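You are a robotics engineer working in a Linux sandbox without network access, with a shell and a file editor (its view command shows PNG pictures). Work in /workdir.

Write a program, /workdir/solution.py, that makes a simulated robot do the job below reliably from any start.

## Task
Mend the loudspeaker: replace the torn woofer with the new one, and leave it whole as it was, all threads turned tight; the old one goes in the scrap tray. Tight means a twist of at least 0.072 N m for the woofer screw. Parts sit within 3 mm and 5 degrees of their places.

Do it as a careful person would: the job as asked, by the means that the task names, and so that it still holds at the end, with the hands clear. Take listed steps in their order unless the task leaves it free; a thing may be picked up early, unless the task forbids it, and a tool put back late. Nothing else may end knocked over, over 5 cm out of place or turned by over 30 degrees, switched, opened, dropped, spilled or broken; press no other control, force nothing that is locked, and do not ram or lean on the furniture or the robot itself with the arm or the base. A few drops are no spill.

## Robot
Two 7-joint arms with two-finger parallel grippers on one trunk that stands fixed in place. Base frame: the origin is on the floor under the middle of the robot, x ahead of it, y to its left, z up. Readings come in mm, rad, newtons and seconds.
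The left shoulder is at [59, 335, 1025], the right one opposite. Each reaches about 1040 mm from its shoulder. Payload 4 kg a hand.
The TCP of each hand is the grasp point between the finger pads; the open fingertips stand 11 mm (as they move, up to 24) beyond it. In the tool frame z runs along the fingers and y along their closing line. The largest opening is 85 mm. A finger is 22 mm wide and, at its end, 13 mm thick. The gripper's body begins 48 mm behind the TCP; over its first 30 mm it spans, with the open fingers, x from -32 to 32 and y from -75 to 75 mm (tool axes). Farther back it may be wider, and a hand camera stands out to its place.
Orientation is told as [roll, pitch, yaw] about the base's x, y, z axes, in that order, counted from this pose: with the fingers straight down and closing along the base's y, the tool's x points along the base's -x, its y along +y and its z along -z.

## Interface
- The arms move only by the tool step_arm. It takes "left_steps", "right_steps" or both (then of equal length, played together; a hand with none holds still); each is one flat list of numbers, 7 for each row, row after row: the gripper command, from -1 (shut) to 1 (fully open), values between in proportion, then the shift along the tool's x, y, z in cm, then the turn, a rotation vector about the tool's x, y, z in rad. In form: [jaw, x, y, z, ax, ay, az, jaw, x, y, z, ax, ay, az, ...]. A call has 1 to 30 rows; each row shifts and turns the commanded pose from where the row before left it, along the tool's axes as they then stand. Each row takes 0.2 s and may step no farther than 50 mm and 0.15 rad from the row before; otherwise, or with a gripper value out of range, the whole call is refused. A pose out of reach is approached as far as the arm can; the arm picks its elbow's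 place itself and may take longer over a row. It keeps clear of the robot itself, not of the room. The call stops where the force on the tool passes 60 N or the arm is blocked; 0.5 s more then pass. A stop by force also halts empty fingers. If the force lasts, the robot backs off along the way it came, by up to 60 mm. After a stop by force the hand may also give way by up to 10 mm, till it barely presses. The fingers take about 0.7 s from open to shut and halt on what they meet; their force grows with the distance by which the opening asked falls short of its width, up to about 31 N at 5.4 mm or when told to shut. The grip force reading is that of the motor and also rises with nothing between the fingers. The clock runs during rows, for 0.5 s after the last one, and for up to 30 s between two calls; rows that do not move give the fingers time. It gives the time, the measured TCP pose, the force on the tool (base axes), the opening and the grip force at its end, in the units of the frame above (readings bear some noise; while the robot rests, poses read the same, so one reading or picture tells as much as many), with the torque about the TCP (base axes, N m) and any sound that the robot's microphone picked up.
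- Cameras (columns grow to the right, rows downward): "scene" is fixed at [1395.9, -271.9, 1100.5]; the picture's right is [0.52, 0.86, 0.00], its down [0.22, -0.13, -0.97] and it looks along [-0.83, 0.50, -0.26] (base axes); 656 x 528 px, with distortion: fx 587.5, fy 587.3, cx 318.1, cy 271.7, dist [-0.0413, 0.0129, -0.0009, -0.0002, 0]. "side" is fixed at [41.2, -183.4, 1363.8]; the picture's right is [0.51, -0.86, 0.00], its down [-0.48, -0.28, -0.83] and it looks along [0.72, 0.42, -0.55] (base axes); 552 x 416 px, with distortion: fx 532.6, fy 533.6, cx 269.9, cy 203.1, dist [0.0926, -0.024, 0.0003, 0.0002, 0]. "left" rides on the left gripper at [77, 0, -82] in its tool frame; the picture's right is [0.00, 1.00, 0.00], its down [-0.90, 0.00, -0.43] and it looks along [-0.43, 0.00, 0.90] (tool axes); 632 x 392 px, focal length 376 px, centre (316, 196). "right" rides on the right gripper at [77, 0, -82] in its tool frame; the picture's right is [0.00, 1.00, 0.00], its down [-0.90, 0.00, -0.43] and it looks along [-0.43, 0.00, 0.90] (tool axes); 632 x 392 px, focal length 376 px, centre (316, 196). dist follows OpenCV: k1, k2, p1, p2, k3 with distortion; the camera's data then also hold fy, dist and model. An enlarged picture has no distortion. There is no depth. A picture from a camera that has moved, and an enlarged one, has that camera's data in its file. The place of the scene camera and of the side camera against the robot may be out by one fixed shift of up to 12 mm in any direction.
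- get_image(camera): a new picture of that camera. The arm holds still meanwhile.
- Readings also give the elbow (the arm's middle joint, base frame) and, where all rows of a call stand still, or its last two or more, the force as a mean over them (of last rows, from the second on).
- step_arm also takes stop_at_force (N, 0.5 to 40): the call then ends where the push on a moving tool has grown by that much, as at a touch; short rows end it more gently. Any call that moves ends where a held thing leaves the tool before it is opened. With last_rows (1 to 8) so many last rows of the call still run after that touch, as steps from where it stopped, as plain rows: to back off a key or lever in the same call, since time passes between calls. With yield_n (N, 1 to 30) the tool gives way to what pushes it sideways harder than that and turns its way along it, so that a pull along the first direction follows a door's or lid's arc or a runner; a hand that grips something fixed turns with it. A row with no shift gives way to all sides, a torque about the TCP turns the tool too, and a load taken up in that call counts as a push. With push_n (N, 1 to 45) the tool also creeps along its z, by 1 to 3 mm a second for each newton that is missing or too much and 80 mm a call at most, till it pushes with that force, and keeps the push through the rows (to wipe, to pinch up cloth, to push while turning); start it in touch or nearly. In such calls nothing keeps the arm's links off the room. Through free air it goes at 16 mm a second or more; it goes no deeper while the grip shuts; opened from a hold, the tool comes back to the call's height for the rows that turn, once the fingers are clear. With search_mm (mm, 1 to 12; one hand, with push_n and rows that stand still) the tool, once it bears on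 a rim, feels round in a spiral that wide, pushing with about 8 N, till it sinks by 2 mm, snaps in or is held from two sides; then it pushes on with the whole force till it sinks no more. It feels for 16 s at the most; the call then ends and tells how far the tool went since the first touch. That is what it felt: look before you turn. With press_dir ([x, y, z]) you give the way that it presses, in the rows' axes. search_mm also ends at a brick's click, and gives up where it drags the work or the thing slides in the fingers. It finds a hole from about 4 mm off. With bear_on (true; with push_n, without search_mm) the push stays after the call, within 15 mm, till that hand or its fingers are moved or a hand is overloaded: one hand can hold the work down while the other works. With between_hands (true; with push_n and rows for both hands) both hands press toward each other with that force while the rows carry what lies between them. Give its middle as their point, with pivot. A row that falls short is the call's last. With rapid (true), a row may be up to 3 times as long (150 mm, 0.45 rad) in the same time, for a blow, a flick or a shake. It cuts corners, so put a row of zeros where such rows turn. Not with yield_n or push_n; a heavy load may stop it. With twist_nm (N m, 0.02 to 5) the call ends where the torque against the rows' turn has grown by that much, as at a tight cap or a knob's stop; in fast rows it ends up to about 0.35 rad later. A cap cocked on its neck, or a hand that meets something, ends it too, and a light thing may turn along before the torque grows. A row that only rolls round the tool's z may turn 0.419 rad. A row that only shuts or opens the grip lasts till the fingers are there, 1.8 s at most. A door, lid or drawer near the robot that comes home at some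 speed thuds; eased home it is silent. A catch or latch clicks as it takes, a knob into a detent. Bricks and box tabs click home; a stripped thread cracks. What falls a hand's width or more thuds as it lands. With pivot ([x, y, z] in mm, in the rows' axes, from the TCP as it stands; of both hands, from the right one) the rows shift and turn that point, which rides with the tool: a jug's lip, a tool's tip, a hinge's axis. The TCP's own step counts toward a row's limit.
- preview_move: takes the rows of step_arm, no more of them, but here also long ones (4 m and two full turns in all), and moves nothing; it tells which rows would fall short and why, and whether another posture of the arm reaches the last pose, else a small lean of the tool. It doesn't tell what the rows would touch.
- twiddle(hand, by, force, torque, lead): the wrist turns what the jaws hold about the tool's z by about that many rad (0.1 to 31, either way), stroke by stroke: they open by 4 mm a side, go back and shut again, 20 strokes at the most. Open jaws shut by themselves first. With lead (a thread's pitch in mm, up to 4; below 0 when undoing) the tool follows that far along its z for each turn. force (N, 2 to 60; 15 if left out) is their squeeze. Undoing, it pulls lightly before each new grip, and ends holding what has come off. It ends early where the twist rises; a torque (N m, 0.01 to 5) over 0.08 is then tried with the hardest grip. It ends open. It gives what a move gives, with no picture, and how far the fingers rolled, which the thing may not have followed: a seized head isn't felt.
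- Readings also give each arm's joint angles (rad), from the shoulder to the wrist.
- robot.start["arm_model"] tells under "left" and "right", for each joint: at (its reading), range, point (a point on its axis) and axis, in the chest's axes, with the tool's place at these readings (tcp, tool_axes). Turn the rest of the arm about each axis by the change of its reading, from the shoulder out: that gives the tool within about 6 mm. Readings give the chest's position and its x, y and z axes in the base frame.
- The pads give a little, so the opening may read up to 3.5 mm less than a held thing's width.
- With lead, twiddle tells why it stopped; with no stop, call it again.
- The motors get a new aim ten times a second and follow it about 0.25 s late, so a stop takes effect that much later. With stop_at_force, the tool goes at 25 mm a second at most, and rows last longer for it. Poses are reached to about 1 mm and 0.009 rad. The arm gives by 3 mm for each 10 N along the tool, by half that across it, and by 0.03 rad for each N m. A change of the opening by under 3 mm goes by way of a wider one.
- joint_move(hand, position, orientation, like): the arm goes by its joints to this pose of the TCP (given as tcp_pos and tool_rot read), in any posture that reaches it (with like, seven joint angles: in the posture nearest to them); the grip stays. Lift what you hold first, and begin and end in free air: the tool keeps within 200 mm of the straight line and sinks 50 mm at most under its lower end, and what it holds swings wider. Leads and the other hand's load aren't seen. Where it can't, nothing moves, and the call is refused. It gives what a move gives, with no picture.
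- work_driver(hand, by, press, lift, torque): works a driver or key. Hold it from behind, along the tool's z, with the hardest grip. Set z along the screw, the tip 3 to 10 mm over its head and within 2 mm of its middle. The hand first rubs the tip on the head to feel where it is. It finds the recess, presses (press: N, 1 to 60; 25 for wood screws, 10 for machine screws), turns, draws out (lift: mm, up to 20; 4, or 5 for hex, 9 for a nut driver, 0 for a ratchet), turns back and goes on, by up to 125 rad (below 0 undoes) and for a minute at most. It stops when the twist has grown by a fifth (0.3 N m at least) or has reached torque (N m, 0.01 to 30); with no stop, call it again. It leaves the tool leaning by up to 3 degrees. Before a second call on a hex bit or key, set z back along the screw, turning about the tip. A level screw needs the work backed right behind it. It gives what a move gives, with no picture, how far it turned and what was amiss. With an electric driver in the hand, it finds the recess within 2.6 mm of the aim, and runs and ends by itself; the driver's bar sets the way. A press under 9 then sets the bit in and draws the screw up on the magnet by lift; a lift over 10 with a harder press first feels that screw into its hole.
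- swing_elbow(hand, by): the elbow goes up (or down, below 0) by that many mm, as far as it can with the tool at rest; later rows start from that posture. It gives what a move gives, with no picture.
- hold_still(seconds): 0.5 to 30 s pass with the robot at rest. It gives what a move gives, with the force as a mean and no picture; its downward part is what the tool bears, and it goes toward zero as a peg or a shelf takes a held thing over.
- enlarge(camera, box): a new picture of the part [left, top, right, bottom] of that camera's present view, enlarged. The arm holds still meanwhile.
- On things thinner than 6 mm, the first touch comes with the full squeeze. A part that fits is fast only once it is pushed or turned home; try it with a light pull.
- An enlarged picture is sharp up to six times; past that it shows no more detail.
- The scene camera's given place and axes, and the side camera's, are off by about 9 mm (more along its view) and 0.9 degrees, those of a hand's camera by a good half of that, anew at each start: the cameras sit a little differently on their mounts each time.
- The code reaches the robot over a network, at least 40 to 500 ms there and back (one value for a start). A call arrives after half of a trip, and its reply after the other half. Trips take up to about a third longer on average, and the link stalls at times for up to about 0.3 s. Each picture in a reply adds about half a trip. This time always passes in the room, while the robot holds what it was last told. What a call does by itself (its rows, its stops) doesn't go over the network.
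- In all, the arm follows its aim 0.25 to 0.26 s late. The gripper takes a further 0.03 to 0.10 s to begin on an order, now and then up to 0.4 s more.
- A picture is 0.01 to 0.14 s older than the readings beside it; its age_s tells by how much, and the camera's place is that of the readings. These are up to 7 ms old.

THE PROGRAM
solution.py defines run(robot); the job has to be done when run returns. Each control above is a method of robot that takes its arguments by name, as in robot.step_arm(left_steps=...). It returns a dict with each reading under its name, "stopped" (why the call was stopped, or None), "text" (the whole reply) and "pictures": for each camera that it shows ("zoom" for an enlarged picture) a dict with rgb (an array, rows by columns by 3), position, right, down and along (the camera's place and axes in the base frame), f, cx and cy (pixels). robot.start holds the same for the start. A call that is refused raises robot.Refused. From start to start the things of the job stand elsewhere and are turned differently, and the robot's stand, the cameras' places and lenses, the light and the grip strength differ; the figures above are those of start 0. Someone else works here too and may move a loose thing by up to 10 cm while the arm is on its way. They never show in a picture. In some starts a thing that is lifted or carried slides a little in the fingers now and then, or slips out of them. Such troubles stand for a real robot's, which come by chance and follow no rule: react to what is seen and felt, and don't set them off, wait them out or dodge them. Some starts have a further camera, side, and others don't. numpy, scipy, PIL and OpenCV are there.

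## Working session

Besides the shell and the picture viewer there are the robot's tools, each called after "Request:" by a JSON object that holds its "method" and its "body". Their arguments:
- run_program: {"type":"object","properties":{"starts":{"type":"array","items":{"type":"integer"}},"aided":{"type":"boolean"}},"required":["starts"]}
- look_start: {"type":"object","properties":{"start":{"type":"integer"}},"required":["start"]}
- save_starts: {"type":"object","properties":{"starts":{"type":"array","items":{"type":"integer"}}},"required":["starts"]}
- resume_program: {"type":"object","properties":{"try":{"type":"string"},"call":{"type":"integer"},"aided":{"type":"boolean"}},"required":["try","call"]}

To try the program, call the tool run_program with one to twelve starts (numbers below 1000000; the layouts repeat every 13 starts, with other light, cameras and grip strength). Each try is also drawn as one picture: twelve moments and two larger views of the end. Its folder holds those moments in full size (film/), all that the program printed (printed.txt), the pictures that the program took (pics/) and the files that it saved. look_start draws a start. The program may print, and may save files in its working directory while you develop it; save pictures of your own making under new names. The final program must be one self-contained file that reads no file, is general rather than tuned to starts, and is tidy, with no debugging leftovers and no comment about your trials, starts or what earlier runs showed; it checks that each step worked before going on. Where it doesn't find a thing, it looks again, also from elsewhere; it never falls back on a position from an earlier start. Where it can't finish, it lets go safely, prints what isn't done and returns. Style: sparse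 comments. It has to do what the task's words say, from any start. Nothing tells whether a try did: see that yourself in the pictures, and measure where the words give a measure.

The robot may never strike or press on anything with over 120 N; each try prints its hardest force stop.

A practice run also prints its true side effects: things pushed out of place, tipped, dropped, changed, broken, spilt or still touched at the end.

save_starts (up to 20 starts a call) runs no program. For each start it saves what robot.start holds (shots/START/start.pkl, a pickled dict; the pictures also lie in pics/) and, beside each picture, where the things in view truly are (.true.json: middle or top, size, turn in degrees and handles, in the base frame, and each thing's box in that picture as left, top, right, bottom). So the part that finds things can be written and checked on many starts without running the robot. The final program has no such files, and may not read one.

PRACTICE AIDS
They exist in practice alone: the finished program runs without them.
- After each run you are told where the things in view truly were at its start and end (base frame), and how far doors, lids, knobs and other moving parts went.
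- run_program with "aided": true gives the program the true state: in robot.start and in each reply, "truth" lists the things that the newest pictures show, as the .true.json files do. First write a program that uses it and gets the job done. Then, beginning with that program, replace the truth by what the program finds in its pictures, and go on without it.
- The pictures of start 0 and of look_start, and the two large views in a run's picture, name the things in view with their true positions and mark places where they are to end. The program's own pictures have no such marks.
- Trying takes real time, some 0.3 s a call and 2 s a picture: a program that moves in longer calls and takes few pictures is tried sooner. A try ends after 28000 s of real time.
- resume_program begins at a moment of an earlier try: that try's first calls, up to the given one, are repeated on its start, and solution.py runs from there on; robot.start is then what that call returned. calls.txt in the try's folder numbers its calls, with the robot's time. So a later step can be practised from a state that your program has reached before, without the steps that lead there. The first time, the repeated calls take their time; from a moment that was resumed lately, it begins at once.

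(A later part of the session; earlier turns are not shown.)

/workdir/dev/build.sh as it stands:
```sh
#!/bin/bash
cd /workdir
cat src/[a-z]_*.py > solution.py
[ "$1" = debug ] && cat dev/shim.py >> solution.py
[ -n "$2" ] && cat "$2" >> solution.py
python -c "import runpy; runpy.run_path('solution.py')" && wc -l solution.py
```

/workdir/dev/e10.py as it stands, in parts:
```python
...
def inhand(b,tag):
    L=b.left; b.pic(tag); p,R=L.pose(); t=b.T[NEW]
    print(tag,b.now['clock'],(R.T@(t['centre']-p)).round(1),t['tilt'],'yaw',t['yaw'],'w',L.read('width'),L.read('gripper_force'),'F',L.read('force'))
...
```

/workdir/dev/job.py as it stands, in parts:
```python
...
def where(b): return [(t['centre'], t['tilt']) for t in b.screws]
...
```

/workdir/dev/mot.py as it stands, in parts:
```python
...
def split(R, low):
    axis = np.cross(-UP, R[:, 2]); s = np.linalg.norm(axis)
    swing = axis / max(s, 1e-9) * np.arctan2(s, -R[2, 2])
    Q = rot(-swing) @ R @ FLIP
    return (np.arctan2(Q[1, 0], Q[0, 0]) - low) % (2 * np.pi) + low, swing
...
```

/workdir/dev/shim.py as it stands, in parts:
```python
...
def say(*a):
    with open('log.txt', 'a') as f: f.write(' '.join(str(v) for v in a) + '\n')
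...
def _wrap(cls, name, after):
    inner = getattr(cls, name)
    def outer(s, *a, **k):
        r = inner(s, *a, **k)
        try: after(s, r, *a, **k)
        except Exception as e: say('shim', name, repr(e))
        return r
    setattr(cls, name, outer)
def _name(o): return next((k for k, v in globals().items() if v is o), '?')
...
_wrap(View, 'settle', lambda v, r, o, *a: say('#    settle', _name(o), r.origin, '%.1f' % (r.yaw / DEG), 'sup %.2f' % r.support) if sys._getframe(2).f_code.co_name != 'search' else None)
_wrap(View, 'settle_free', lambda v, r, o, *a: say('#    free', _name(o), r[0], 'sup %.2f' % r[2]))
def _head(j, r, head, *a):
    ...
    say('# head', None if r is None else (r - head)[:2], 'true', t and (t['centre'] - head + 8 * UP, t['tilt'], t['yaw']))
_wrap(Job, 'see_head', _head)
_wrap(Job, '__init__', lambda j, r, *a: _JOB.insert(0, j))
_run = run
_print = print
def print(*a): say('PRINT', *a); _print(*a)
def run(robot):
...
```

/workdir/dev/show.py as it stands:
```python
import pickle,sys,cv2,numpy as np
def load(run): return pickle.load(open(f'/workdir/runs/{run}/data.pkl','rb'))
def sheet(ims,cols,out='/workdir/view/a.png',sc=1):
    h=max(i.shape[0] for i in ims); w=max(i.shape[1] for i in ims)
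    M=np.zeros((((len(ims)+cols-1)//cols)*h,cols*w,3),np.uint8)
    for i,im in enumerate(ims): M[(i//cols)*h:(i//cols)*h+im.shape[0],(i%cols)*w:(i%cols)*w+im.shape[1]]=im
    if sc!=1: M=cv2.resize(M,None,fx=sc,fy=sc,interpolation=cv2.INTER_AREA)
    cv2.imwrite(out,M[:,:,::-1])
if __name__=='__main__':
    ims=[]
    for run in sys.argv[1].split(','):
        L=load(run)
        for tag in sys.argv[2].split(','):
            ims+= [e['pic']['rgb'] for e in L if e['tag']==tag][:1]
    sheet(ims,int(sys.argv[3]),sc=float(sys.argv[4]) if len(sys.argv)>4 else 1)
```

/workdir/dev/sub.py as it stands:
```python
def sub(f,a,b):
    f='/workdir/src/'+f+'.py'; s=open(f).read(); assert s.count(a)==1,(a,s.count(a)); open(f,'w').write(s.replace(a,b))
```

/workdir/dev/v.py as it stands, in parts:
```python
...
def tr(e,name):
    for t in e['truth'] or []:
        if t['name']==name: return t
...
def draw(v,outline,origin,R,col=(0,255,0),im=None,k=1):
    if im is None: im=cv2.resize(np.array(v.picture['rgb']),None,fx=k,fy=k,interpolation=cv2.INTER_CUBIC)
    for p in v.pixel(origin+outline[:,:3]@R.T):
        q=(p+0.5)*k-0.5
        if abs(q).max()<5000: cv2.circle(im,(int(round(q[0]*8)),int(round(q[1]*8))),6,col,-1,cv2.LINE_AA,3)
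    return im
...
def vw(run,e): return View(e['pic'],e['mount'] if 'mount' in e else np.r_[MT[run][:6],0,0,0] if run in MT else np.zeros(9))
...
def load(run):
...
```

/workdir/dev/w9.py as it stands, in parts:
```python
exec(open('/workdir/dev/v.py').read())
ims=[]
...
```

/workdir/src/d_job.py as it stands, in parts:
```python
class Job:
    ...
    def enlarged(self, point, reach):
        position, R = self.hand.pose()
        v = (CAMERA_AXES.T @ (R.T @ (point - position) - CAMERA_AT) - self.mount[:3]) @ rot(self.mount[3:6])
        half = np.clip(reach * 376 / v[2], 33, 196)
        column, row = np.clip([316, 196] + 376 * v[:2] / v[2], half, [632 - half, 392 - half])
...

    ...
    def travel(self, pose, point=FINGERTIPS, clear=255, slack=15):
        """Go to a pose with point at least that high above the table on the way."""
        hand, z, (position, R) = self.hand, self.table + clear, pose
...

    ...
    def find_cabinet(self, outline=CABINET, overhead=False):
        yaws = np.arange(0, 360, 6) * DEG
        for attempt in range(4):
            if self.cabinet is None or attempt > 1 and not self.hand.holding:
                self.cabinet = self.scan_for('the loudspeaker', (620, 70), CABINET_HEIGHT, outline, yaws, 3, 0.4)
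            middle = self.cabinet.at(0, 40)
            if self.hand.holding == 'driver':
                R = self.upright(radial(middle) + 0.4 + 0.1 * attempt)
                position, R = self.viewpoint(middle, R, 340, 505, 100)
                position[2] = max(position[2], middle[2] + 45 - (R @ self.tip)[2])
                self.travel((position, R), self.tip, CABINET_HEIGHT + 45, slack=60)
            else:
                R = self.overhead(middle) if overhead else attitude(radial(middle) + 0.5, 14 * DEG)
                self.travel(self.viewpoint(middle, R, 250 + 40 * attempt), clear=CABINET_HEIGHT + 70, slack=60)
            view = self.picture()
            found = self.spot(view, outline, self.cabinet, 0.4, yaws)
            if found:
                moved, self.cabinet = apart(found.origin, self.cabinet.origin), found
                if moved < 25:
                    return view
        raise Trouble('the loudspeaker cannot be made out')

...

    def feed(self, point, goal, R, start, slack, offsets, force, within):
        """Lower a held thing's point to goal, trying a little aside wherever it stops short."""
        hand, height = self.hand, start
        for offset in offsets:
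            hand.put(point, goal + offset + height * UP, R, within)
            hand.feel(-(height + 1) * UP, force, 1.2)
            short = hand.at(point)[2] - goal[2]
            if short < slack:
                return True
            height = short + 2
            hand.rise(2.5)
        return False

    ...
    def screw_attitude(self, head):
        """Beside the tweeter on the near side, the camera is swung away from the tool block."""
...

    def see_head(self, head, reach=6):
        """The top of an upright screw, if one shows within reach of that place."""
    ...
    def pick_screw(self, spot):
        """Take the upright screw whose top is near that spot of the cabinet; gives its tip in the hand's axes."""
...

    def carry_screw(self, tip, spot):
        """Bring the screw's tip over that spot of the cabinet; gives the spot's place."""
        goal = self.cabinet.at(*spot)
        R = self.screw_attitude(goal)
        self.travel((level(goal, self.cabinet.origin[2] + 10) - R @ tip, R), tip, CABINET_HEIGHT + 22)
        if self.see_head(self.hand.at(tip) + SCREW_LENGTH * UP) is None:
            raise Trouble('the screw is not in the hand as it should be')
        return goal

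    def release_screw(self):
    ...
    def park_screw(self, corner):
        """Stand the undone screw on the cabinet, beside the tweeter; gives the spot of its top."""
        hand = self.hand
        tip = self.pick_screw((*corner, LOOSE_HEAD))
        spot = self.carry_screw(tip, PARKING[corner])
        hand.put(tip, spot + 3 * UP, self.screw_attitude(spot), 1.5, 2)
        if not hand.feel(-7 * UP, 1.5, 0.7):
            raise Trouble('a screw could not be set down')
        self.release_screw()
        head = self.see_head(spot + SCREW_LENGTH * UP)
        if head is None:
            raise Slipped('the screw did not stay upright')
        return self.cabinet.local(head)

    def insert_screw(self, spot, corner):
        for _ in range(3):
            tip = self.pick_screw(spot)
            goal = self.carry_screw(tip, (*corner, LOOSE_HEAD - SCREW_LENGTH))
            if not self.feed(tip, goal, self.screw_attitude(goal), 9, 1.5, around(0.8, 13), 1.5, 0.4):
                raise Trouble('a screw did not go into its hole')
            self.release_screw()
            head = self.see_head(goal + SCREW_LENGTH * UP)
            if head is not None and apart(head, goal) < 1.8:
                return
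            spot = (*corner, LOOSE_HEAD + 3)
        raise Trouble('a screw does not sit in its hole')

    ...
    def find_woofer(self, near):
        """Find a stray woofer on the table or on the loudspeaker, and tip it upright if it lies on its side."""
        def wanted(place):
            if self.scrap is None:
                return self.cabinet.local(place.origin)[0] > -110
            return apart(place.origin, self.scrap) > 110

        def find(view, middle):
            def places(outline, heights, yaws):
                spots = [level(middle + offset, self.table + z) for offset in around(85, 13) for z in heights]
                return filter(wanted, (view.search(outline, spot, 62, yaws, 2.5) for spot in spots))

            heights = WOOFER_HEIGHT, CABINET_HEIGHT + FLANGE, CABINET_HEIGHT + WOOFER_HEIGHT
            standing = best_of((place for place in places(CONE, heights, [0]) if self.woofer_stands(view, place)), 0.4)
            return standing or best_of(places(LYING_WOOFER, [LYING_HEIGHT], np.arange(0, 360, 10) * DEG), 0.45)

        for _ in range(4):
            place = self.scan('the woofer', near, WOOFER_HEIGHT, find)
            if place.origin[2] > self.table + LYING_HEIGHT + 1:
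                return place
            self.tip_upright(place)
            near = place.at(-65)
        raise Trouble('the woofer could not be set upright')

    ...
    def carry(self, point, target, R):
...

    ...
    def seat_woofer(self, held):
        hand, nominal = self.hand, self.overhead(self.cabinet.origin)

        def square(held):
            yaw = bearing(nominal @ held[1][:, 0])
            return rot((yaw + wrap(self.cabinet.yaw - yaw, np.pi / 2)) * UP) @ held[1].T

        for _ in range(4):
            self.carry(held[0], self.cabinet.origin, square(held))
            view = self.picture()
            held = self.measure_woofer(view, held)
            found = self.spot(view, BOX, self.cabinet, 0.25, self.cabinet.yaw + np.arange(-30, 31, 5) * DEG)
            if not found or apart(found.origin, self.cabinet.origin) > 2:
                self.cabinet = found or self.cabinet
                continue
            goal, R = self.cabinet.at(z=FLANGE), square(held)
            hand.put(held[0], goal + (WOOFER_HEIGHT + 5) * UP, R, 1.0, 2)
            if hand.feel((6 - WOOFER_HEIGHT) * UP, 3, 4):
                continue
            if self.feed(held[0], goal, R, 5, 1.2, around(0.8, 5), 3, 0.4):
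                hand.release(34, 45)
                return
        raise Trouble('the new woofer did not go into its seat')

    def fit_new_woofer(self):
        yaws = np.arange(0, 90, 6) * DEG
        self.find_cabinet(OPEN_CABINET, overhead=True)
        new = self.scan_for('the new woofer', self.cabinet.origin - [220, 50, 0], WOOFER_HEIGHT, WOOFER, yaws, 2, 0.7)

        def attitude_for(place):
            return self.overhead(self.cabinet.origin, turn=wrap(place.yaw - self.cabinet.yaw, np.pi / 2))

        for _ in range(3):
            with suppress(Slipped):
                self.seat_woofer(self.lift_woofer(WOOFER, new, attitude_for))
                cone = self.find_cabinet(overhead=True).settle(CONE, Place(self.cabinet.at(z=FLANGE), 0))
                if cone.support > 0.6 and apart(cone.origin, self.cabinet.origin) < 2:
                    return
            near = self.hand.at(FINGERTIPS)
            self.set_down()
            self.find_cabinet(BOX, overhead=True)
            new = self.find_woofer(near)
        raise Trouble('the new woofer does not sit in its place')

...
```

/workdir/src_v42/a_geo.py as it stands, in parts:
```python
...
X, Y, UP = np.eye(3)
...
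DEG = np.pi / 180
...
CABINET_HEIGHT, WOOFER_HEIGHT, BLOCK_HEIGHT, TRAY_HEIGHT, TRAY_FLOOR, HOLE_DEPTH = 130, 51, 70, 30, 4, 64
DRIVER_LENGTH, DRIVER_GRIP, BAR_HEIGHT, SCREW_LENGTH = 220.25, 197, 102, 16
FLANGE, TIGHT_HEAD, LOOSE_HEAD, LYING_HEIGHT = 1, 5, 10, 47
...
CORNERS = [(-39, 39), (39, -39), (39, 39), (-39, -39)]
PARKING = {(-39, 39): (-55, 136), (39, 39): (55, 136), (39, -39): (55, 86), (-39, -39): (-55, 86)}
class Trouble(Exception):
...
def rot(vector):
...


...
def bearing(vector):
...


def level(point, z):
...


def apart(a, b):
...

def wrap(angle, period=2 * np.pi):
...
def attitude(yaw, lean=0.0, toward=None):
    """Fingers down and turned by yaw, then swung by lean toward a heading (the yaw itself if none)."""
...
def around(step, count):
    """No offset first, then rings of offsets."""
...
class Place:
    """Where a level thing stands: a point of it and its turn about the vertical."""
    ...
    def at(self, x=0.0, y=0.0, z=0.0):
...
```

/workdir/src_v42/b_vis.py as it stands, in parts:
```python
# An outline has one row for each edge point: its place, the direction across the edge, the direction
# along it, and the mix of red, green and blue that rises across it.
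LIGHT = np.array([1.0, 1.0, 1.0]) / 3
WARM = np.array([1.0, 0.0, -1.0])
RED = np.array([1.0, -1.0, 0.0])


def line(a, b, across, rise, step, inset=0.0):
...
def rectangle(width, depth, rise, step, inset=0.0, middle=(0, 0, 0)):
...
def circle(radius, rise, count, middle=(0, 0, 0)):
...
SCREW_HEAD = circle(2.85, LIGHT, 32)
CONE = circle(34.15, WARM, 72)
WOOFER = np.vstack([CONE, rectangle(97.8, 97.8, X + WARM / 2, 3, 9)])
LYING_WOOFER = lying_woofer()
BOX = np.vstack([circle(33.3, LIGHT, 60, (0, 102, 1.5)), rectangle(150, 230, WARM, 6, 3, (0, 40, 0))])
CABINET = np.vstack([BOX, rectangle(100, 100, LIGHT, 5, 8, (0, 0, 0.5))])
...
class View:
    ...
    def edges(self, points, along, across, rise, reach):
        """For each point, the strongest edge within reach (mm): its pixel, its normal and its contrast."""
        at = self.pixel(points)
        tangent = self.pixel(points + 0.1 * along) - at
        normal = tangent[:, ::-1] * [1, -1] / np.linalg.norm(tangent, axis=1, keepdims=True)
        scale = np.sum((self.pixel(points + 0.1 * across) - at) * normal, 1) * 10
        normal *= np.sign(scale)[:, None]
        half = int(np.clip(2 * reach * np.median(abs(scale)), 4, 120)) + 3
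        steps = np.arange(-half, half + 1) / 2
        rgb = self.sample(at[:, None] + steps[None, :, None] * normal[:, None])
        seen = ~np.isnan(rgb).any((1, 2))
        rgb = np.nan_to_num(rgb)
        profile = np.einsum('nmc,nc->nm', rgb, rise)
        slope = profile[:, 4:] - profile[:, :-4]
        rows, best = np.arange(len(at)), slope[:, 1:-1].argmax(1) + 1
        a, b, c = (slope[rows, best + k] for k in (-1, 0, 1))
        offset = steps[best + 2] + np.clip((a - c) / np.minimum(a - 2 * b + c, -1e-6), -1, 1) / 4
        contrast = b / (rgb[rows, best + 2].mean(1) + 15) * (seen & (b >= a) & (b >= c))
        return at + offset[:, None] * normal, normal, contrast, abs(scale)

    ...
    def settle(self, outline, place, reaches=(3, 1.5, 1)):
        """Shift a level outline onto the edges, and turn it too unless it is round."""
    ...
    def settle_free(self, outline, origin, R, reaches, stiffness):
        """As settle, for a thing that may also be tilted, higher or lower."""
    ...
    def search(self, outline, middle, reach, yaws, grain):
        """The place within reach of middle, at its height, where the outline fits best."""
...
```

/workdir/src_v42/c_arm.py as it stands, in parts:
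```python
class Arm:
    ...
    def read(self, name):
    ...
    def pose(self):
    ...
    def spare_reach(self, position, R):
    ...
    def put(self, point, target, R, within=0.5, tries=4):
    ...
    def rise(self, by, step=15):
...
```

```bash
cd /workdir; python - <<'E'
exec(open('/workdir/dev/sub.py').read())
sub('b_vis',"""# along it, and the mix of red, green and blue that rises across it.
""","""# along it, and the mix of red, green and blue that rises across it (none where any change will do).
""")
sub('b_vis',"""RED = np.array([1.0, -1.0, 0.0])
""","""RED = np.array([1.0, -1.0, 0.0])
ANY = np.zeros(3)
""")
sub('b_vis',"""        profile = np.einsum('nmc,nc->nm', rgb, rise)
        slope = profile[:, 4:] - profile[:, :-4]
""","""        change = rgb[:, 4:] - rgb[:, :-4]
        slope = np.where(rise.any(1)[:, None], np.einsum('nmc,nc->nm', change, rise), abs(change).max(2))
""")
sub('b_vis',"""CONE = circle(34.15""","""SCREW = np.vstack([circle(2.8, LIGHT, 24, SCREW_LENGTH * UP), circle(3.55, -LIGHT, 24, SCREW_LENGTH * UP),
                   circle(2.35, ANY, 36, 0.9 * UP)[np.arange(-6, 7)],
                   *(line(2.43 * side + 1.5 * UP, 2.43 * side + 6.5 * UP, side, ANY, 0.6) for side in (Y, -Y))])
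CONE = circle(34.15""")
E
cat > /tmp/p2.py <<'E'
exec(open('/workdir/dev/v.py').read())
from multiprocessing import Pool
I=pickle.load(open('/tmp/inhand.pkl','rb'))
def fit(e):
    view=vw('',e); grip=view.tcp+view.tool_axes@[4.5,0,17.5]-2.5*UP
    facing=rot(bearing(view.eye-grip)*UP)
    fits=[]
    for tilt in (0,-9,9,-18,18):
        for shift in (0,-1,1):
            Q=facing@rot(tilt*DEG*Y)
            fits.append(view.settle_free(SCREW,grip+shift*facing[:,0]-13.5*Q[:,2],Q,(0.9,0.5,0.25),0.3))
    o,Q,sup=max(fits,key=lambda f:f[2]-0.5*np.hypot(*f[1][:2,2]))
    return view,o,Q,sup,facing.T@Q[:,2]/DEG,facing.T@(o+13.5*Q[:,2]-grip)
def one(k):
    v,o,Q,sup,tilt,d=fit(I[k][1]); return [I[k][2]['tilt'],sup,*tilt[:2],*d]
with Pool(2) as p: A=np.array(p.map(one,range(len(I))))
err=np.hypot(A[:,2],A[:,3])-A[:,0]
print('mean',A.mean(0),'sd',A.std(0),'sup min',np.sort(A[:,1])[:16]); print(A[A[:,0]>3]); K=np.argsort(-abs(err))[:10]; print(A[K])
ims=[]
for k in list(K)+list(np.argsort(A[:,1])[:10]):
    r,e,t=I[k]; v,o,Q,sup,tilt,d=fit(e)
    im=draw(v,SCREW,o,Q,k=1)[20:270,240:392].copy(); cv2.putText(im,'%d: %.0f %.0f s%.2f'%(t['tilt'],*tilt[:2],sup),(2,15),0,0.5,(0,255,0),1); cv2.putText(im,r,(2,30),0,0.5,(0,255,0),1); ims.append(im)
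sheet(ims,10,sc=1.2)
E
time OMP_NUM_THREADS=1 python /tmp/p2.py
```

```text
mean [ 0.63  0.82  1.18  0.03  0.39 -0.01  0.55] sd [0.99 0.11 1.91 0.72 0.62 0.13 0.56] sup min [0.43 0.45 0.45 0.47 0.48 0.51 0.52 0.55 0.56 0.58 0.6  0.6  0.6  0.61 0.61 0.62]
[[ 5.    0.77 -2.38 -2.58  0.53  0.18  0.98]
 [ 4.    0.78 -2.79 -2.43  0.95 -0.17  0.92]
 [ 4.    0.71 -3.1  -0.64  0.09 -0.15  0.71]
 [ 6.    0.83 -3.29  3.01 -0.23 -0.03  0.95]
 [ 5.    0.81 -3.34  1.42 -0.28 -0.11  0.49]
 [11.    0.7  10.32 -1.31  0.72 -0.24  0.81]]
[[ 2.    0.52 23.2   1.52  1.52  0.12  0.87]
 [ 0.    0.6  17.34  1.16  1.6   0.03  3.46]
 [ 0.    0.47  8.43  2.16 -0.35  0.32  1.03]
 [ 0.    0.45  8.25  2.38  0.52  0.24  1.68]
 [ 1.    0.45  8.19  2.52 -3.27  0.46 -2.13]
 [ 1.    0.55  8.51  0.93 -0.5  -0.06  0.71]
 [ 1.    0.48  8.    2.76  0.53  0.22  1.77]
 [ 1.    0.51  8.41  0.27 -0.09 -0.15  1.42]
 [ 1.    0.43  7.85 -0.59 -0.43 -0.03  0.42]
 [ 1.    0.77  2.64 -0.5   1.17 -0.09  1.27]]
real	3m57.777s
user	7m19.462s
sys	0m2.497s
```

View /workdir/view/a.png

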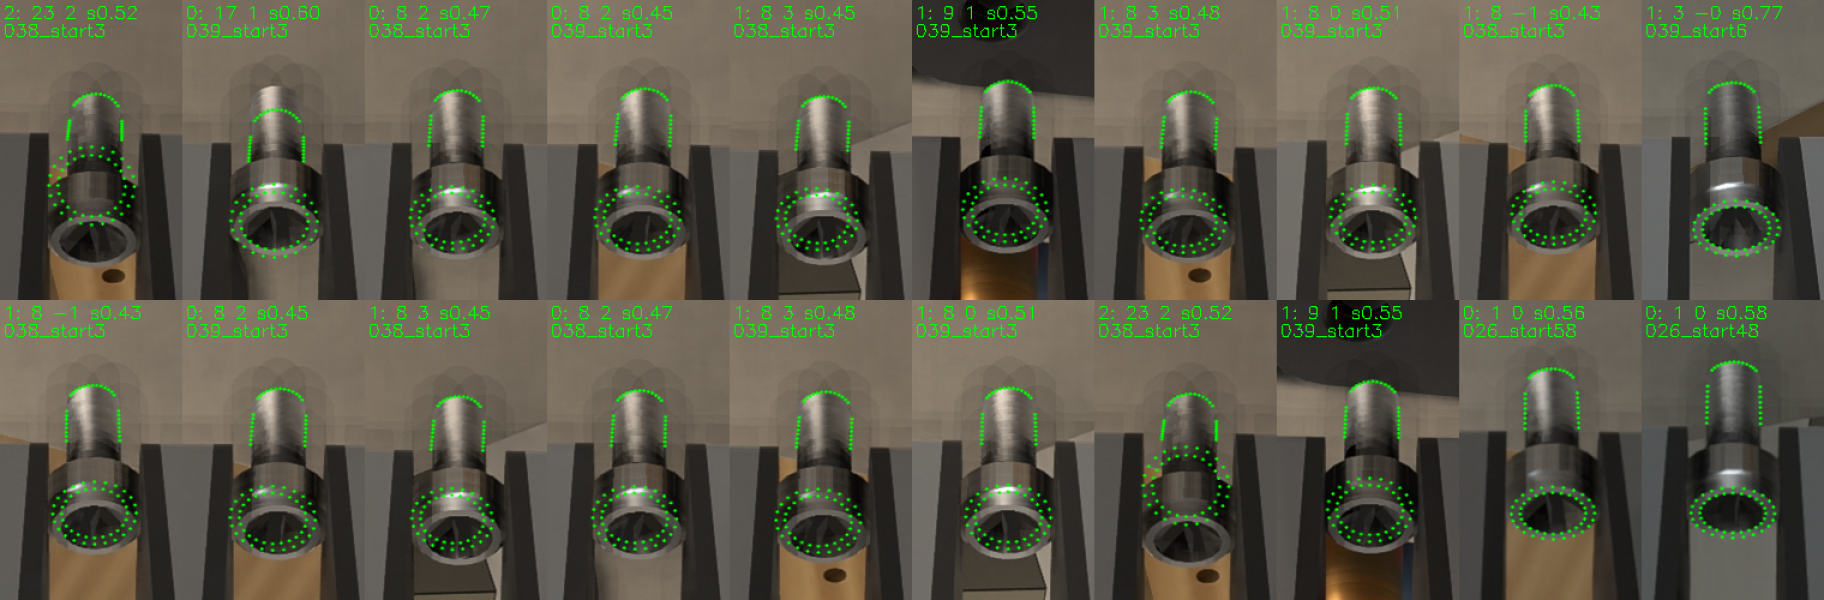

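```bash
cd /workdir; grep -E "^03[89]_start3 " /tmp/h.txt | cut -c1-110; grep "# mount" runs/039_start3/log.txt runs/039_start6/log.txt runs/043*/log.txt | sed -E 's/ +/ /g'; python - <<'E'
s=open('/tmp/p2.py').read().replace("for tilt in (0,-9,9,-18,18):","for tilt in (0,-10,10):").replace("for shift in (0,-1,1):","for shift in (0,-1.5,1.5,-3,3):").replace("range(len(I))","[k for k in range(len(I)) if I[k][0].endswith('start3') or I[k][2]['tilt']>2 or k%5==0]").split("ims=[]")[0]
open('/tmp/p3.py','w').write(s)
E
time OMP_NUM_THREADS=1 python /tmp/p3.py
```

```text
038_start3 114 # head [0.24 1.83] true (array([0.09, 0.89, 0.25]), 1, 73.0)
038_start3 132 # head [-0.84 0.37] true (array([ 0.26, -0.14, -0.45]), 1, -180.0)
038_start3 153 # head [1.18 0.98] true (array([ 0.26, -0.35, -0.34]), 2, 40.0)
038_start3 171 # head [-0.04 1.75] true (array([-0.2 , 0.17, -0.05]), 0, 30.0)
039_start3 106 # head [0.09 1.11] true (array([ 0.54, -0.35, -0.2 ]), 1, -107.0)
039_start3 123 # head [-0.02 0.85] true (array([ 0. , 0.06, -0. ]), 0, 11.0)
039_start3 142 # head [0.25 0.92] true (array([ 0.1, 0.4, -0.2]), 1, -100.0)
039_start3 161 # head [-0.14 0.82] true (array([-0.16, 0.49, -0.3 ]), 0, 69.0)
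039_start3 262 # head [-1.37 0.98] true (array([-1.44, -0.11, -0.6 ]), 2, 19.0)
039_start3 282 # head [-0.74 0.77] true (array([-0.81, 0.08, -0.21]), 1, -110.0)
039_start3 299 # head [-0.61 1.04] true (array([-0.62, -0.31, -0.9 ]), 2, 2.0)
039_start3 322 # head [-1.71 0.36] true (array([-1.21, 0.23, -0.4 ]), 0, -156.0)
runs/039_start3/log.txt:# mount [-1.07 7.92 2.76 0.4 -6.37 -8.69 -0.26 0.18 0.54] table 740.30
runs/039_start6/log.txt:# mount [-3.63 1.78 1.84 -8.22 3.32 -3.1 0.3 0.08 0.04] table 739.80
runs/043_start207/log.txt:# mount [ 1.22 -2.14 -4.21 -4.82 7.48 6.66 -0.45 0.18 0.18] table 740.16
runs/043_start208/log.txt:# mount [ 2.3 3.59 3.16 1.96 -3.29 -1.89 0.24 0.14 0.11] table 739.83
runs/043_start209/log.txt:# mount [ 2.25 0.65 -11.21 -9.36 -4.39 6.16 0.53 -0.11 -0.13] table 739.92
runs/043_start210/log.txt:# mount [ 5.2 2.33 -3.71 4.11 0.25 8.02 -0.5 -0.15 -0.06] table 740.18
runs/043_start211/log.txt:# mount [ -0.68 -3.78 3.84 -4.28 1.46 -11.71 0.2 -0.34 0.13] table 740.39
mean [ 1.07  0.82  0.89 -0.04  0.28 -0.03  0.69] sd [1.62 0.1  1.64 0.97 0.67 0.14 0.62] sup min [0.42 0.61 0.66 0.68 0.68 0.69 0.69 0.69 0.7  0.7  0.7  0.71 0.71 0.73 0.73 0.73]
[[ 5.    0.77 -2.39 -2.58  0.53  0.18  0.98]
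 [ 4.    0.78 -2.77 -2.47  0.95 -0.17  0.93]
 [ 4.    0.7  -3.09 -0.63  0.1  -0.14  0.72]
 [ 6.    0.83 -3.27  3.04 -0.21 -0.03  0.97]
 [ 5.    0.79 -3.32  1.42 -0.24 -0.11  0.52]
 [11.    0.7  10.3  -1.26  0.67 -0.23  0.77]]
[[ 2.    0.42  8.51  3.48 -1.25  0.45  1.85]
 [ 6.    0.83 -3.27  3.04 -0.21 -0.03  0.97]
 [ 5.    0.77 -2.39 -2.58  0.53  0.18  0.98]
 [ 0.    0.66  1.41  0.26  0.64  0.19  0.24]
 [ 0.    0.75  1.41 -0.16 -0.37  0.13 -0.55]
 [ 5.    0.79 -3.32  1.42 -0.24 -0.11  0.52]
 [ 0.    0.75  1.35  0.22  1.09 -0.1   0.67]
 [ 0.    0.9   1.21 -0.49  0.65  0.05 -0.44]
 [ 3.    0.71 -1.7  -0.05  0.08 -0.1   0.53]
 [ 0.    0.86  1.17  0.53  1.75  0.22  0.05]]
real	0m54.544s
user	1m43.128s
sys	0m0.971s
```

```bash
cd /workdir; cat > /tmp/p.py <<'E'
import glob,re,collections,numpy as np
D=collections.defaultdict(dict)
for f in sorted(glob.glob('/workdir/runs/0*/log.txt')):
    r=f.split('/')[-2]
    if int(r[:3])<24: continue
    tag=''
    for l in open(f):
        m=re.match(r'\s+\d+ (get_image|enlarge) (\S*)',l)
        if m: tag=m[2]; first=True; continue
        m=re.match(r'#\s+(settle|search|free) (\w+) .* sup ([\d.]+)',l)
        if m and first:
            first=False; t=[x for x in tag.split('/') if x not in('scan','scan_for')]
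            k=(m[2],m[1],'/'.join(t[-2:])); D[k].setdefault(r,[]).append(float(m[3]))
for k,v in sorted(D.items()):
    if len(v)<12: continue
    a=sorted((np.median(x),r[:3]+r[9:]) for r,x in v.items())
    print(*k,len(v),'med %.2f'%a[len(a)//2][0],' '.join('%.2f(%s)'%x for x in a[:4]))
E
python /tmp/p.py
```

```text
BLOCK_HOLE search dock_driver 66 med 0.92 0.69(03311) 0.69(03911) 0.71(037120) 0.73(034107)
BLOCK_HOLE search stow_driver 25 med 0.92 0.75(02430) 0.75(02529) 0.75(02655) 0.79(02429)
BOX settle fit_new_woofer/find_cabinet 15 med 0.62 0.38(043208) 0.46(040202) 0.53(03910) 0.53(0392)
BOX settle insert_screw/carry_screw 27 med 0.21 0.04(034109) 0.13(03067) 0.14(034102) 0.14(03076)
BOX settle park_screw/carry_screw 29 med 0.32 0.26(03067) 0.27(02653) 0.28(02651) 0.29(034105)
CABINET search find_cabinet 118 med 0.75 0.57(02535) 0.59(03822) 0.61(02648) 0.62(02651)
CABINET settle find_cabinet 118 med 0.68 0.53(0382) 0.56(03812) 0.57(034109) 0.57(0392)
CABINET settle fit_new_woofer/find_cabinet 57 med 0.70 0.59(040202) 0.60(03910) 0.62(0392) 0.62(040205)
CABINET settle pick_screw/find_cabinet 91 med 0.68 0.56(034109) 0.58(0392) 0.60(02544) 0.60(03067)
CABINET settle scrap_old_woofer/find_cabinet 78 med 0.72 0.54(0382) 0.54(0392) 0.54(043208) 0.61(02650)
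CABINET settle seat_bit/find_cabinet 31 med 0.54 0.47(0382) 0.48(02534) 0.49(0330) 0.51(02529)
CABINET settle straddle/find_cabinet 16 med 0.73 0.59(03067) 0.61(02967) 0.68(0290) 0.69(0300)
CONE search fit_new_woofer/find_woofer 14 med 0.49 0.07(040205) 0.08(03912) 0.10(0390) 0.10(03917)
CONE search scrap_old_woofer 22 med 0.71 0.67(034105) 0.67(034112) 0.69(034104) 0.69(034106)
CONE settle scrap_old_woofer 22 med 0.71 0.08(02650) 0.65(02652) 0.67(02656) 0.69(02432)
CONE settle scrap_old_woofer/lift_woofer 78 med 0.71 0.54(0390) 0.54(0393) 0.56(0395) 0.58(03920)
CROSS search calibrate 121 med 1.00 0.90(037124) 1.00(02427) 1.00(02428) 1.00(02429)
CROSS search calibrate/find_driver 122 med 1.00 0.55(02431) 0.80(02430) 1.00(02427) 1.00(02428)
DRIVER free green_shows 25 med 0.95 0.56(02432) 0.81(02427) 0.81(02649) 0.95(02430)
DRIVER free set_way 16 med 0.98 0.56(02429) 0.76(02646) 0.81(02427) 0.88(02649)
DRIVER free set_way/green_shows 25 med 0.95 0.81(02427) 0.81(02649) 0.95(02430) 0.95(02535)
DRIVER free stow_driver 25 med 0.99 0.51(02536) 0.56(02429) 0.81(02427) 0.95(02535)
DRIVER free take_driver 101 med 0.97 0.88(02649) 0.89(02427) 0.94(02536) 0.95(02430)
DRIVER free undo/seat_bit 20 med 0.99 0.81(02649) 0.95(02535) 0.95(02648) 0.95(02658)
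OPEN_CABINET settle fit_new_woofer/find_cabinet 76 med 0.68 0.45(0382) 0.48(0380) 0.50(0392) 0.54(02534)
PANEL free dock_driver 66 med 1.00 1.00(0330) 1.00(03310) 1.00(03311) 1.00(03312)
PANEL free green_shows 59 med 1.00 1.00(034101) 1.00(034102) 1.00(034103) 1.00(034104)
PANEL free leave_driver/turn_in_dock 71 med 1.00 1.00(0330) 1.00(03310) 1.00(03311) 1.00(03312)
PANEL free set_way 41 med 1.00 1.00(0330) 1.00(03310) 1.00(03311) 1.00(03312)
PANEL free set_way/green_shows 71 med 1.00 1.00(0330) 1.00(03310) 1.00(03311) 1.00(03312)
PANEL free set_way/turn_in_dock 41 med 1.00 1.00(0330) 1.00(03310) 1.00(03311) 1.00(03312)
PANEL free tighten/seat_bit 41 med 1.00 1.00(0330) 1.00(03310) 1.00(03311) 1.00(03312)
PANEL free undo/seat_bit 70 med 1.00 0.33(042202) 1.00(0330) 1.00(03310) 1.00(03311)
SCREW_HEAD search carry_screw/see_head 24 med 0.98 0.80(02646) 0.88(02427) 0.88(02653) 0.88(02658)
SCREW_HEAD search insert_screw/see_head 19 med 0.86 0.62(02654) 0.73(02648) 0.80(02430) 0.80(02535)
SCREW_HEAD search park_screw/see_head 24 med 0.88 0.77(02534) 0.78(02646) 0.81(02651) 0.83(02654)
SCREW_HEAD search pick_screw/see_head 25 med 0.91 0.72(02654) 0.78(02648) 0.81(02430) 0.81(02646)
SCREW_HEAD settle carry_screw/see_head 63 med 0.94 0.80(040205) 0.80(043210) 0.82(03917) 0.84(034105)
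SCREW_HEAD settle insert_screw/see_head 40 med 0.88 0.66(034107) 0.71(037117) 0.78(03068) 0.78(034104)
SCREW_HEAD settle look_at_screw/see_head 16 med 0.91 0.68(02868) 0.72(0290) 0.81(03068) 0.82(02968)
SCREW_HEAD settle park_screw/see_head 62 med 0.90 0.79(034102) 0.81(034106) 0.81(037124) 0.81(0381)
SCREW_HEAD settle pick_screw/see_head 57 med 0.88 0.46(040205) 0.77(037124) 0.77(0393) 0.78(03822)
TRAY search scrap_old_woofer 74 med 0.95 0.34(02537) 0.64(02529) 0.64(02533) 0.64(02534)
TRAY settle scrap_old_woofer 56 med 0.51 0.42(037113) 0.46(034101) 0.48(037116) 0.49(02649)
TRAY settle scrap_old_woofer/lay_in_tray 22 med 0.50 0.42(03921) 0.46(040205) 0.47(03911) 0.48(0390)
WOOFER free fit_new_woofer 40 med 0.65 0.60(02427) 0.60(02534) 0.61(02538) 0.61(02429)
WOOFER free fit_new_woofer/seat_woofer 18 med 0.67 0.63(040201) 0.63(040203) 0.64(0391) 0.64(03921)
WOOFER search fit_new_woofer 76 med 0.96 0.82(02535) 0.87(0391) 0.87(0392) 0.88(0381)
WOOFER settle fit_new_woofer/lift_woofer 76 med 0.79 0.03(034101) 0.04(0390) 0.34(0392) 0.47(02529)
```

```bash
cd /workdir; cat > /tmp/p.py <<'E'
exec(open('/workdir/dev/v.py').read())
import os
items=[]
for d in sorted(glob.glob('/workdir/runs/0*')):
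    r=d.split('/')[-1]
    if int(r[:3])<26 or not os.path.exists(d+'/data.pkl'): continue
    try: L=load(r)
    except Exception as ex: continue
    seen=set()
    for e in L:
        if not isinstance(e,dict) or not e['truth'] or 'mount' not in e or not tr(e,'spare loudspeaker'): continue
        t=e['tag']; k=None
        if t=='find_cabinet/scan_for/scan': k='scan'
        elif t.endswith('seat_woofer'): k='seatw'
        elif t.endswith('seat_bit'): k='bit'
        elif t.endswith('seat_bit/find_cabinet'): k='drv'
        elif t=='fit_new_woofer/find_cabinet' and 'open' not in seen: k='open'
        elif t.endswith('pick_screw/find_cabinet'): k='pick'
        if k and k not in seen: seen.add(k); items.append((r,k,e))
pickle.dump(items,open('/tmp/cab.pkl','wb')); print(len(items))
E
python /tmp/p.py; cat > /tmp/p2.py <<'E'
exec(open('/workdir/dev/v.py').read())
from multiprocessing import Pool
I=pickle.load(open('/tmp/cab.pkl','rb'))
def models(mix):
    B=np.vstack([circle(33.3, LIGHT, 60, (0, 102, 1.5)), rectangle(150, 230, np.array(mix), 6, 3, (0, 40, 0))])
    return B,np.vstack([B, rectangle(100, 100, LIGHT, 5, 8, (0, 0, 0.5))]),np.vstack([B] + [circle(4, -WARM, 16, (x, y, -3)) for x, y in CORNERS])
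def one(a):
    i,mix=a; r,k,e=I[i]; v=vw('',e); t=tr(e,'spare loudspeaker'); B,C,O=models(mix)
    c=Place(level(t['centre'],e['table']+130),t['yaw']*DEG); c=Place(c.at(0,-40),c.yaw)
    M={'scan':C,'seatw':B,'bit':B,'drv':C,'open':O,'pick':C}[k]
    if k=='scan': p=v.search(M,level((620,70),e['table']+130),252,np.arange(0,360,6)*DEG,3)
    else: p=v.settle(M,Place(c.origin+[1,-1,0],c.yaw+0.01),(4,1.5,1))
    return [p.support,*(p.origin-c.origin)[:2],wrap(p.yaw-c.yaw)/DEG]
K=np.array([k for _,k,_ in I])
for mix in (1,0,-1),(1,0,-1.3),(1,0,-1.6),(0.7,0,-1.4):
    with Pool(2) as p: A=np.array(p.map(one,[(i,mix) for i in range(len(I))]))
    print(mix)
    for k in 'scan','pick','open','drv','seatw','bit':
        a=A[K==k]; print('  ',k,len(a),'sup',np.percentile(a[:,0],[0,5,50]),'mean',a[:,1:].mean(0),'sd',a[:,1:].std(0),'max',abs(a[:,1:]).max(0))
E
time OMP_NUM_THREADS=1 python /tmp/p2.py
```

```text
277
(1, 0, -1)
   scan 81 sup [0.59 0.62 0.75] mean [-0.04 -0.24 -0.02] sd [0.55 0.4  0.22] max [1.37 1.55 0.57]
   pick 55 sup [0.6  0.61 0.69] mean [-0.08 -0.16 -0.03] sd [0.43 0.44 0.23] max [1.01 1.06 0.59]
   open 44 sup [0.46 0.52 0.67] mean [0.04 0.02 0.07] sd [0.37 0.52 0.24] max [0.71 1.11 0.48]
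   drv 18 sup [0.45 0.49 0.56] mean [-0.15 -0.64  0.05] sd [0.62 0.43 0.24] max [1.22 1.5  0.54]
   seatw 18 sup [0.26 0.28 0.4 ] mean [ 0.07 -0.    0.09] sd [0.48 0.55 0.22] max [0.87 1.01 0.41]
   bit 61 sup [0.15 0.35 0.48] mean [ 0.09 -0.25  0.09] sd [0.53 0.4  0.23] max [1.09 1.37 0.47]
(1, 0, -1.3)
   scan 81 sup [0.58 0.65 0.84] mean [-0.04 -0.28 -0.01] sd [0.56 0.4  0.22] max [1.37 1.47 0.55]
   pick 55 sup [0.67 0.69 0.77] mean [-0.09 -0.17 -0.03] sd [0.43 0.44 0.23] max [1.02 1.06 0.62]
   open 44 sup [0.52 0.56 0.75] mean [ 0.1  -0.12  0.1 ] sd [0.37 0.5  0.24] max [0.77 1.   0.55]
   drv 18 sup [0.5  0.52 0.59] mean [-0.17 -0.64  0.06] sd [0.63 0.43 0.24] max [1.22 1.44 0.54]
   seatw 18 sup [0.3  0.38 0.51] mean [-0.05 -0.01  0.07] sd [0.48 0.54 0.23] max [0.87 1.   0.45]
   bit 61 sup [0.22 0.38 0.55] mean [-0.01 -0.31  0.04] sd [0.52 0.41 0.22] max [1.   1.44 0.47]
(1, 0, -1.6)
   scan 81 sup [0.72 0.78 0.86] mean [-0.02 -0.3   0.  ] sd [0.55 0.41 0.21] max [1.31 1.54 0.52]
   pick 55 sup [0.69 0.71 0.79] mean [-0.09 -0.17 -0.04] sd [0.43 0.44 0.23] max [1.01 1.06 0.64]
   open 44 sup [0.52 0.56 0.76] mean [ 0.12 -0.14  0.11] sd [0.38 0.5  0.24] max [0.79 0.98 0.57]
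   drv 18 sup [0.5  0.52 0.59] mean [-0.18 -0.64  0.06] sd [0.63 0.43 0.25] max [1.24 1.44 0.55]
   seatw 18 sup [0.31 0.41 0.52] mean [-0.09 -0.02  0.06] sd [0.48 0.55 0.23] max [0.92 1.   0.45]
   bit 61 sup [0.23 0.4  0.55] mean [-0.04 -0.33  0.02] sd [0.52 0.41 0.22] max [0.99 1.5  0.48]
(0.7, 0, -1.4)
   scan 81 sup [0.74 0.81 0.9 ] mean [-0.   -0.31  0.  ] sd [0.55 0.41 0.21] max [1.29 1.58 0.53]
   pick 55 sup [0.72 0.73 0.79] mean [-0.09 -0.18 -0.05] sd [0.43 0.43 0.24] max [1.01 1.07 0.64]
   open 44 sup [0.52 0.55 0.75] mean [ 0.13 -0.15  0.11] sd [0.38 0.5  0.24] max [0.8  0.99 0.58]
   drv 18 sup [0.5  0.52 0.59] mean [-0.19 -0.64  0.06] sd [0.64 0.43 0.25] max [1.25 1.45 0.55]
   seatw 18 sup [0.31 0.41 0.52] mean [-0.11 -0.03  0.06] sd [0.48 0.55 0.23] max [0.94 0.99 0.45]
   bit 61 sup [0.23 0.41 0.55] mean [-0.05 -0.34  0.02] sd [0.52 0.41 0.22] max [0.99 1.54 0.48]
real	5m34.788s
user	10m28.440s
sys	0m6.922s
```

```bash
cd /workdir; python - <<'E'
exec(open('/workdir/dev/sub.py').read())
sub('b_vis',"""RED = np.array([1.0, -1.0, 0.0])
""","""BROWN = np.array([0.7, 0.0, -1.4])
RED = np.array([1.0, -1.0, 0.0])
""")
sub('b_vis',"rectangle(150, 230, WARM, 6, 3, (0, 40, 0))","rectangle(150, 230, BROWN, 6, 3, (0, 40, 0))")
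sub('d_job',"CABINET_HEIGHT, outline, yaws, 3, 0.4)","CABINET_HEIGHT, outline, yaws, 3, 0.5)")
sub('a_geo',"DRIVER_LENGTH, DRIVER_GRIP, BAR_HEIGHT, SCREW_LENGTH = 220.25, 197, 102, 16","DRIVER_LENGTH, DRIVER_GRIP, BAR_HEIGHT, SCREW_LENGTH, SCREW_GRIP = 220.25, 197, 102, 16, 13.5")
sub('d_job','''    def carry_screw(self, tip, spot):
        """Bring the screw's tip over that spot of the cabinet; gives the spot's place."""
        goal = self.cabinet.at(*spot)
        R = self.screw_attitude(goal)
        self.travel((level(goal, self.cabinet.origin[2] + 10) - R @ tip, R), tip, CABINET_HEIGHT + 22)
        if self.see_head(self.hand.at(tip) + SCREW_LENGTH * UP) is None:
            raise Trouble('the screw is not in the hand as it should be')
        return goal
''','''    def screw_lean(self, grip):
        """How the screw held at grip leans, as a turn from upright; none if that is slight or unclear."""
        view = self.enlarged(grip, 20)
        facing = rot(bearing(view.eye - grip) * UP)
        fits = [view.settle_free(SCREW, grip + shift - SCREW_GRIP * R[:, 2], R, (0.9, 0.5, 0.25), 0.3)
                for R in (facing @ rot(tilt * DEG * Y) for tilt in (0, -11, 11)) for shift in around(1.5, 9)]
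        _, R, support = max(fits, key=lambda fit: fit[2] - 0.5 * np.hypot(*fit[1][:2, 2]))
        lean = np.cross(UP, R[:, 2])
        return lean * (support > 0.6 and np.linalg.norm(lean) > 4 * DEG)

    def carry_screw(self, tip, spot):
        """Bring the screw over that spot of the cabinet; gives its tip, the spot's place and the hand's attitude."""
        goal = self.cabinet.at(*spot)
        R = self.screw_attitude(goal)
        self.travel((level(goal, self.cabinet.origin[2] + 10) - R @ tip, R), tip, CABINET_HEIGHT + 22)
        lean = rot(self.screw_lean(self.hand.at(tip) + SCREW_GRIP * UP))
        return tip + SCREW_GRIP * R.T @ (UP - lean @ UP), goal, lean.T @ R
''')
sub('d_job','''        tip = self.pick_screw((*corner, LOOSE_HEAD))
        spot = self.carry_screw(tip, PARKING[corner])
        hand.put(tip, spot + 3 * UP, self.screw_attitude(spot), 1.5, 2)
''','''        tip, spot, R = self.carry_screw(self.pick_screw((*corner, LOOSE_HEAD)), PARKING[corner])
        hand.put(tip, spot + 3 * UP, R, 1.5, 2)
''')
sub('d_job','''            tip = self.pick_screw(spot)
            goal = self.carry_screw(tip, (*corner, LOOSE_HEAD - SCREW_LENGTH))
            if not self.feed(tip, goal, self.screw_attitude(goal), 9, 1.5, around(0.8, 13), 1.5, 0.4):
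''','''            tip, goal, R = self.carry_screw(self.pick_screw(spot), (*corner, LOOSE_HEAD - SCREW_LENGTH))
            if not self.feed(tip, goal, R, 9, 1.5, 1.5):
''')
sub('d_job','''    def feed(self, point, goal, R, start, slack, offsets, force, within):
        """Lower a held thing's point to goal, trying a little aside wherever it stops short."""
        hand, height = self.hand, start
        for offset in offsets:
            hand.put(point, goal + offset + height * UP, R, within)
''','''    def feed(self, point, goal, R, height, slack, force):
        """Lower a held thing's point from that height to goal, trying a little aside wherever it stops short."""
        hand = self.hand
        for offset in around(0.8, 13):
            hand.put(point, goal - offset + height * UP, R, 0.4)
''')
sub('d_job','''        for _ in range(4):
            self.carry(held[0], self.cabinet.origin, square(held))''','''        for attempt in range(4):
            self.carry(held[0], self.cabinet.origin, square(held))''')
sub('d_job',"self.feed(held[0], goal, R, 5, 1.2, around(0.8, 5), 3, 0.4)","self.feed(held[0], goal, R, 5, 0.6 + 0.15 * attempt, 2)")
sub('d_job',"apart(cone.origin, self.cabinet.origin) < 2:","apart(cone.origin, self.cabinet.origin) < 1.5:")
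E
cat > /tmp/p2.py <<'E'
exec(open('/workdir/dev/v.py').read())
from multiprocessing import Pool
I=pickle.load(open('/tmp/inhand.pkl','rb'))
def fit(e):
    view=vw('',e); grip=view.tcp+view.tool_axes@[4.5,0,17.5]-2.5*UP
    facing = rot(bearing(view.eye - grip) * UP)
    fits = [view.settle_free(SCREW, grip + shift - SCREW_GRIP * R[:, 2], R, (0.9, 0.5, 0.25), 0.3)
            for R in (facing @ rot(tilt * DEG * Y) for tilt in (0, -11, 11)) for shift in around(1.5, 9)]
    o,Q,sup=max(fits,key=lambda f:f[2]-0.5*np.hypot(*f[1][:2,2]))
    return view,o,Q,sup,facing.T@Q[:,2]/DEG,facing.T@(o+13.5*Q[:,2]-grip)
def one(k):
    t=time.process_time(); v,o,Q,sup,tilt,d=fit(I[k][1]); return [I[k][2]['tilt'],sup,*tilt[:2],*d,time.process_time()-t]
with Pool(2) as p: A=np.array(p.map(one,[k for k in range(len(I)) if I[k][0].endswith('start3') or I[k][2]['tilt']>2 or k%4==0]))
err=np.hypot(A[:,2],A[:,3])-A[:,0]
print('mean',A.mean(0),'sd',A.std(0),'sup min',np.sort(A[:,1])[:8]); K=np.argsort(-abs(err))[:4]; print(A[K])
L=load('043_start208')
for n in 197,199,201,203,205,207,209,211,213:
    e=[e for e in L if e['n']==n][0]; v=vw('',e)
    p=v.search(BOX,level((620,70),870),252,np.arange(0,360,6)*DEG,3); print(n,p.origin,'%.1f %.2f'%(p.yaw/DEG,p.support))
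E
time OMP_NUM_THREADS=1 python /tmp/p2.py
```

```text
mean [ 0.93  0.79  0.95 -0.06  0.22 -0.09  0.55  2.2 ] sd [1.52 0.13 1.61 0.92 1.16 0.29 0.86 0.34] sup min [0.35 0.42 0.42 0.42 0.49 0.56 0.58 0.6 ]
[[ 1.    0.49  8.92 -3.36  1.11 -0.81  2.5   1.51]
 [ 2.    0.42  5.13  1.66 -5.2  -1.25 -4.55  1.48]
 [ 0.    0.82  1.56 -0.19  1.18  0.07  0.88  2.4 ]
 [ 6.    0.82 -3.26  3.02 -0.2  -0.03  0.98  2.01]]
197 [667.27 143.72 870.  ] 1.9 0.73
199 [667.29 143.9  870.  ] 1.9 0.81
201 [667.23 143.32 870.  ] 1.9 0.80
203 [664.27 236.73 870.  ] 182.0 0.35
205 [664.09 242.33 870.  ] 182.0 0.39
207 [758.94 142.73 870.  ] 89.8 0.20
209 [667.55 143.56 870.  ] 1.9 0.91
211 [764.3  196.27 870.  ] 185.4 0.14
213 [756.78 123.2  870.  ] 82.2 0.19
real	2m24.845s
user	4m23.277s
sys	0m1.422s
```

```bash
cd /workdir; python - <<'E'
exec(open('/workdir/dev/sub.py').read())
sub('d_job',"for shift in around(1.5, 9)]","for shift in around(1.5, 13)]")
s=open('/workdir/dev/shim.py').read()
s=s.replace("_wrap(Job, 'see_head', _head)","""_wrap(Job, 'see_head', _head)
def _lean(j, r, grip):
    t = min(_S, key=lambda t: np.linalg.norm(t['centre'] - grip)) if _S else None
    say('# lean', r / DEG, 'true', t and (t['centre'] - grip + 5.5 * UP, t['tilt']))
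_wrap(Job, 'screw_lean', _lean)""")
s=s.replace("_wrap(View, 'settle_free', lambda v, r, o, *a: say('#    free', _name(o), r[0], 'sup %.2f' % r[2]))","_wrap(View, 'settle_free', lambda v, r, o, *a: say('#    free', _name(o), r[0], 'sup %.2f' % r[2]) if o is not SCREW else None)")
open('/workdir/dev/shim.py','w').write(s)
E
cat > dev/x10.py <<'E'


# practice only: pick screws with another lean than the program believes
_pick, _att, _TILT = Job.pick_screw, Job.screw_attitude, [0.0, [-11, 0, 9, 0, 0, -9, 0, 8]]
def _pick2(j, spot):
    _TILT[0] = _TILT[1].pop(0) if _TILT[1] else 0
    if _TILT[0] < 0 and j.hand.spare_reach(j.cabinet.at(*spot) + 22 * UP, _att(j, j.cabinet.at(*spot)) @ rot(_TILT[0] * DEG * Y)) < 5: _TILT[0] *= -1
    tip = _pick(j, spot); t = _TILT[0]; _TILT[0] = 0
    say('#TILTED', t)
    axis = j.hand.pose()[1].T @ UP
    return tip + SCREW_GRIP * (axis - rot(t * DEG * Y) @ axis) if t else tip
def _att2(j, head):
    R = _att(j, head); toward = bearing(R[:, 2])
    return attitude(toward, (17 + _TILT[0]) * DEG)
Job.pick_screw, Job.screw_attitude = _pick2, _att2
E
python - <<'E'
import runpy,numpy as np
g={}
for f in 'a_geo',: exec(open('/workdir/src/'+f+'.py').read(),g)
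a,rot,DEG,Y,UP=g['attitude'],g['rot'],g['DEG'],g['Y'],g['UP']
R0,R1=a(0.3,17*DEG),a(0.3,26*DEG)
print(g['rotvec'](R0.T@R1)/DEG, R0.T@UP, rot(9*DEG*Y)@R1.T@UP, rot(-9*DEG*Y)@R1.T@UP)
E
```

```text
[ 2.11091457e-15 -9.00000000e+00  1.15178851e-15] [-2.92371705e-01 -1.44555862e-17 -9.56304756e-01] [-5.73576436e-01 -3.05764344e-17 -8.19152044e-01] [-2.92371705e-01 -3.05764344e-17 -9.56304756e-01]
```

```bash
cd /workdir; sed -i 's/rot(_TILT\[0\] \* DEG \* Y)/rot(-_TILT[0] * DEG * Y)/; s/rot(t \* DEG \* Y) @ axis/rot(-t * DEG * Y) @ axis/' dev/x10.py; dev/build.sh debug dev/x10.py
```

```text
1258 solution.py
```

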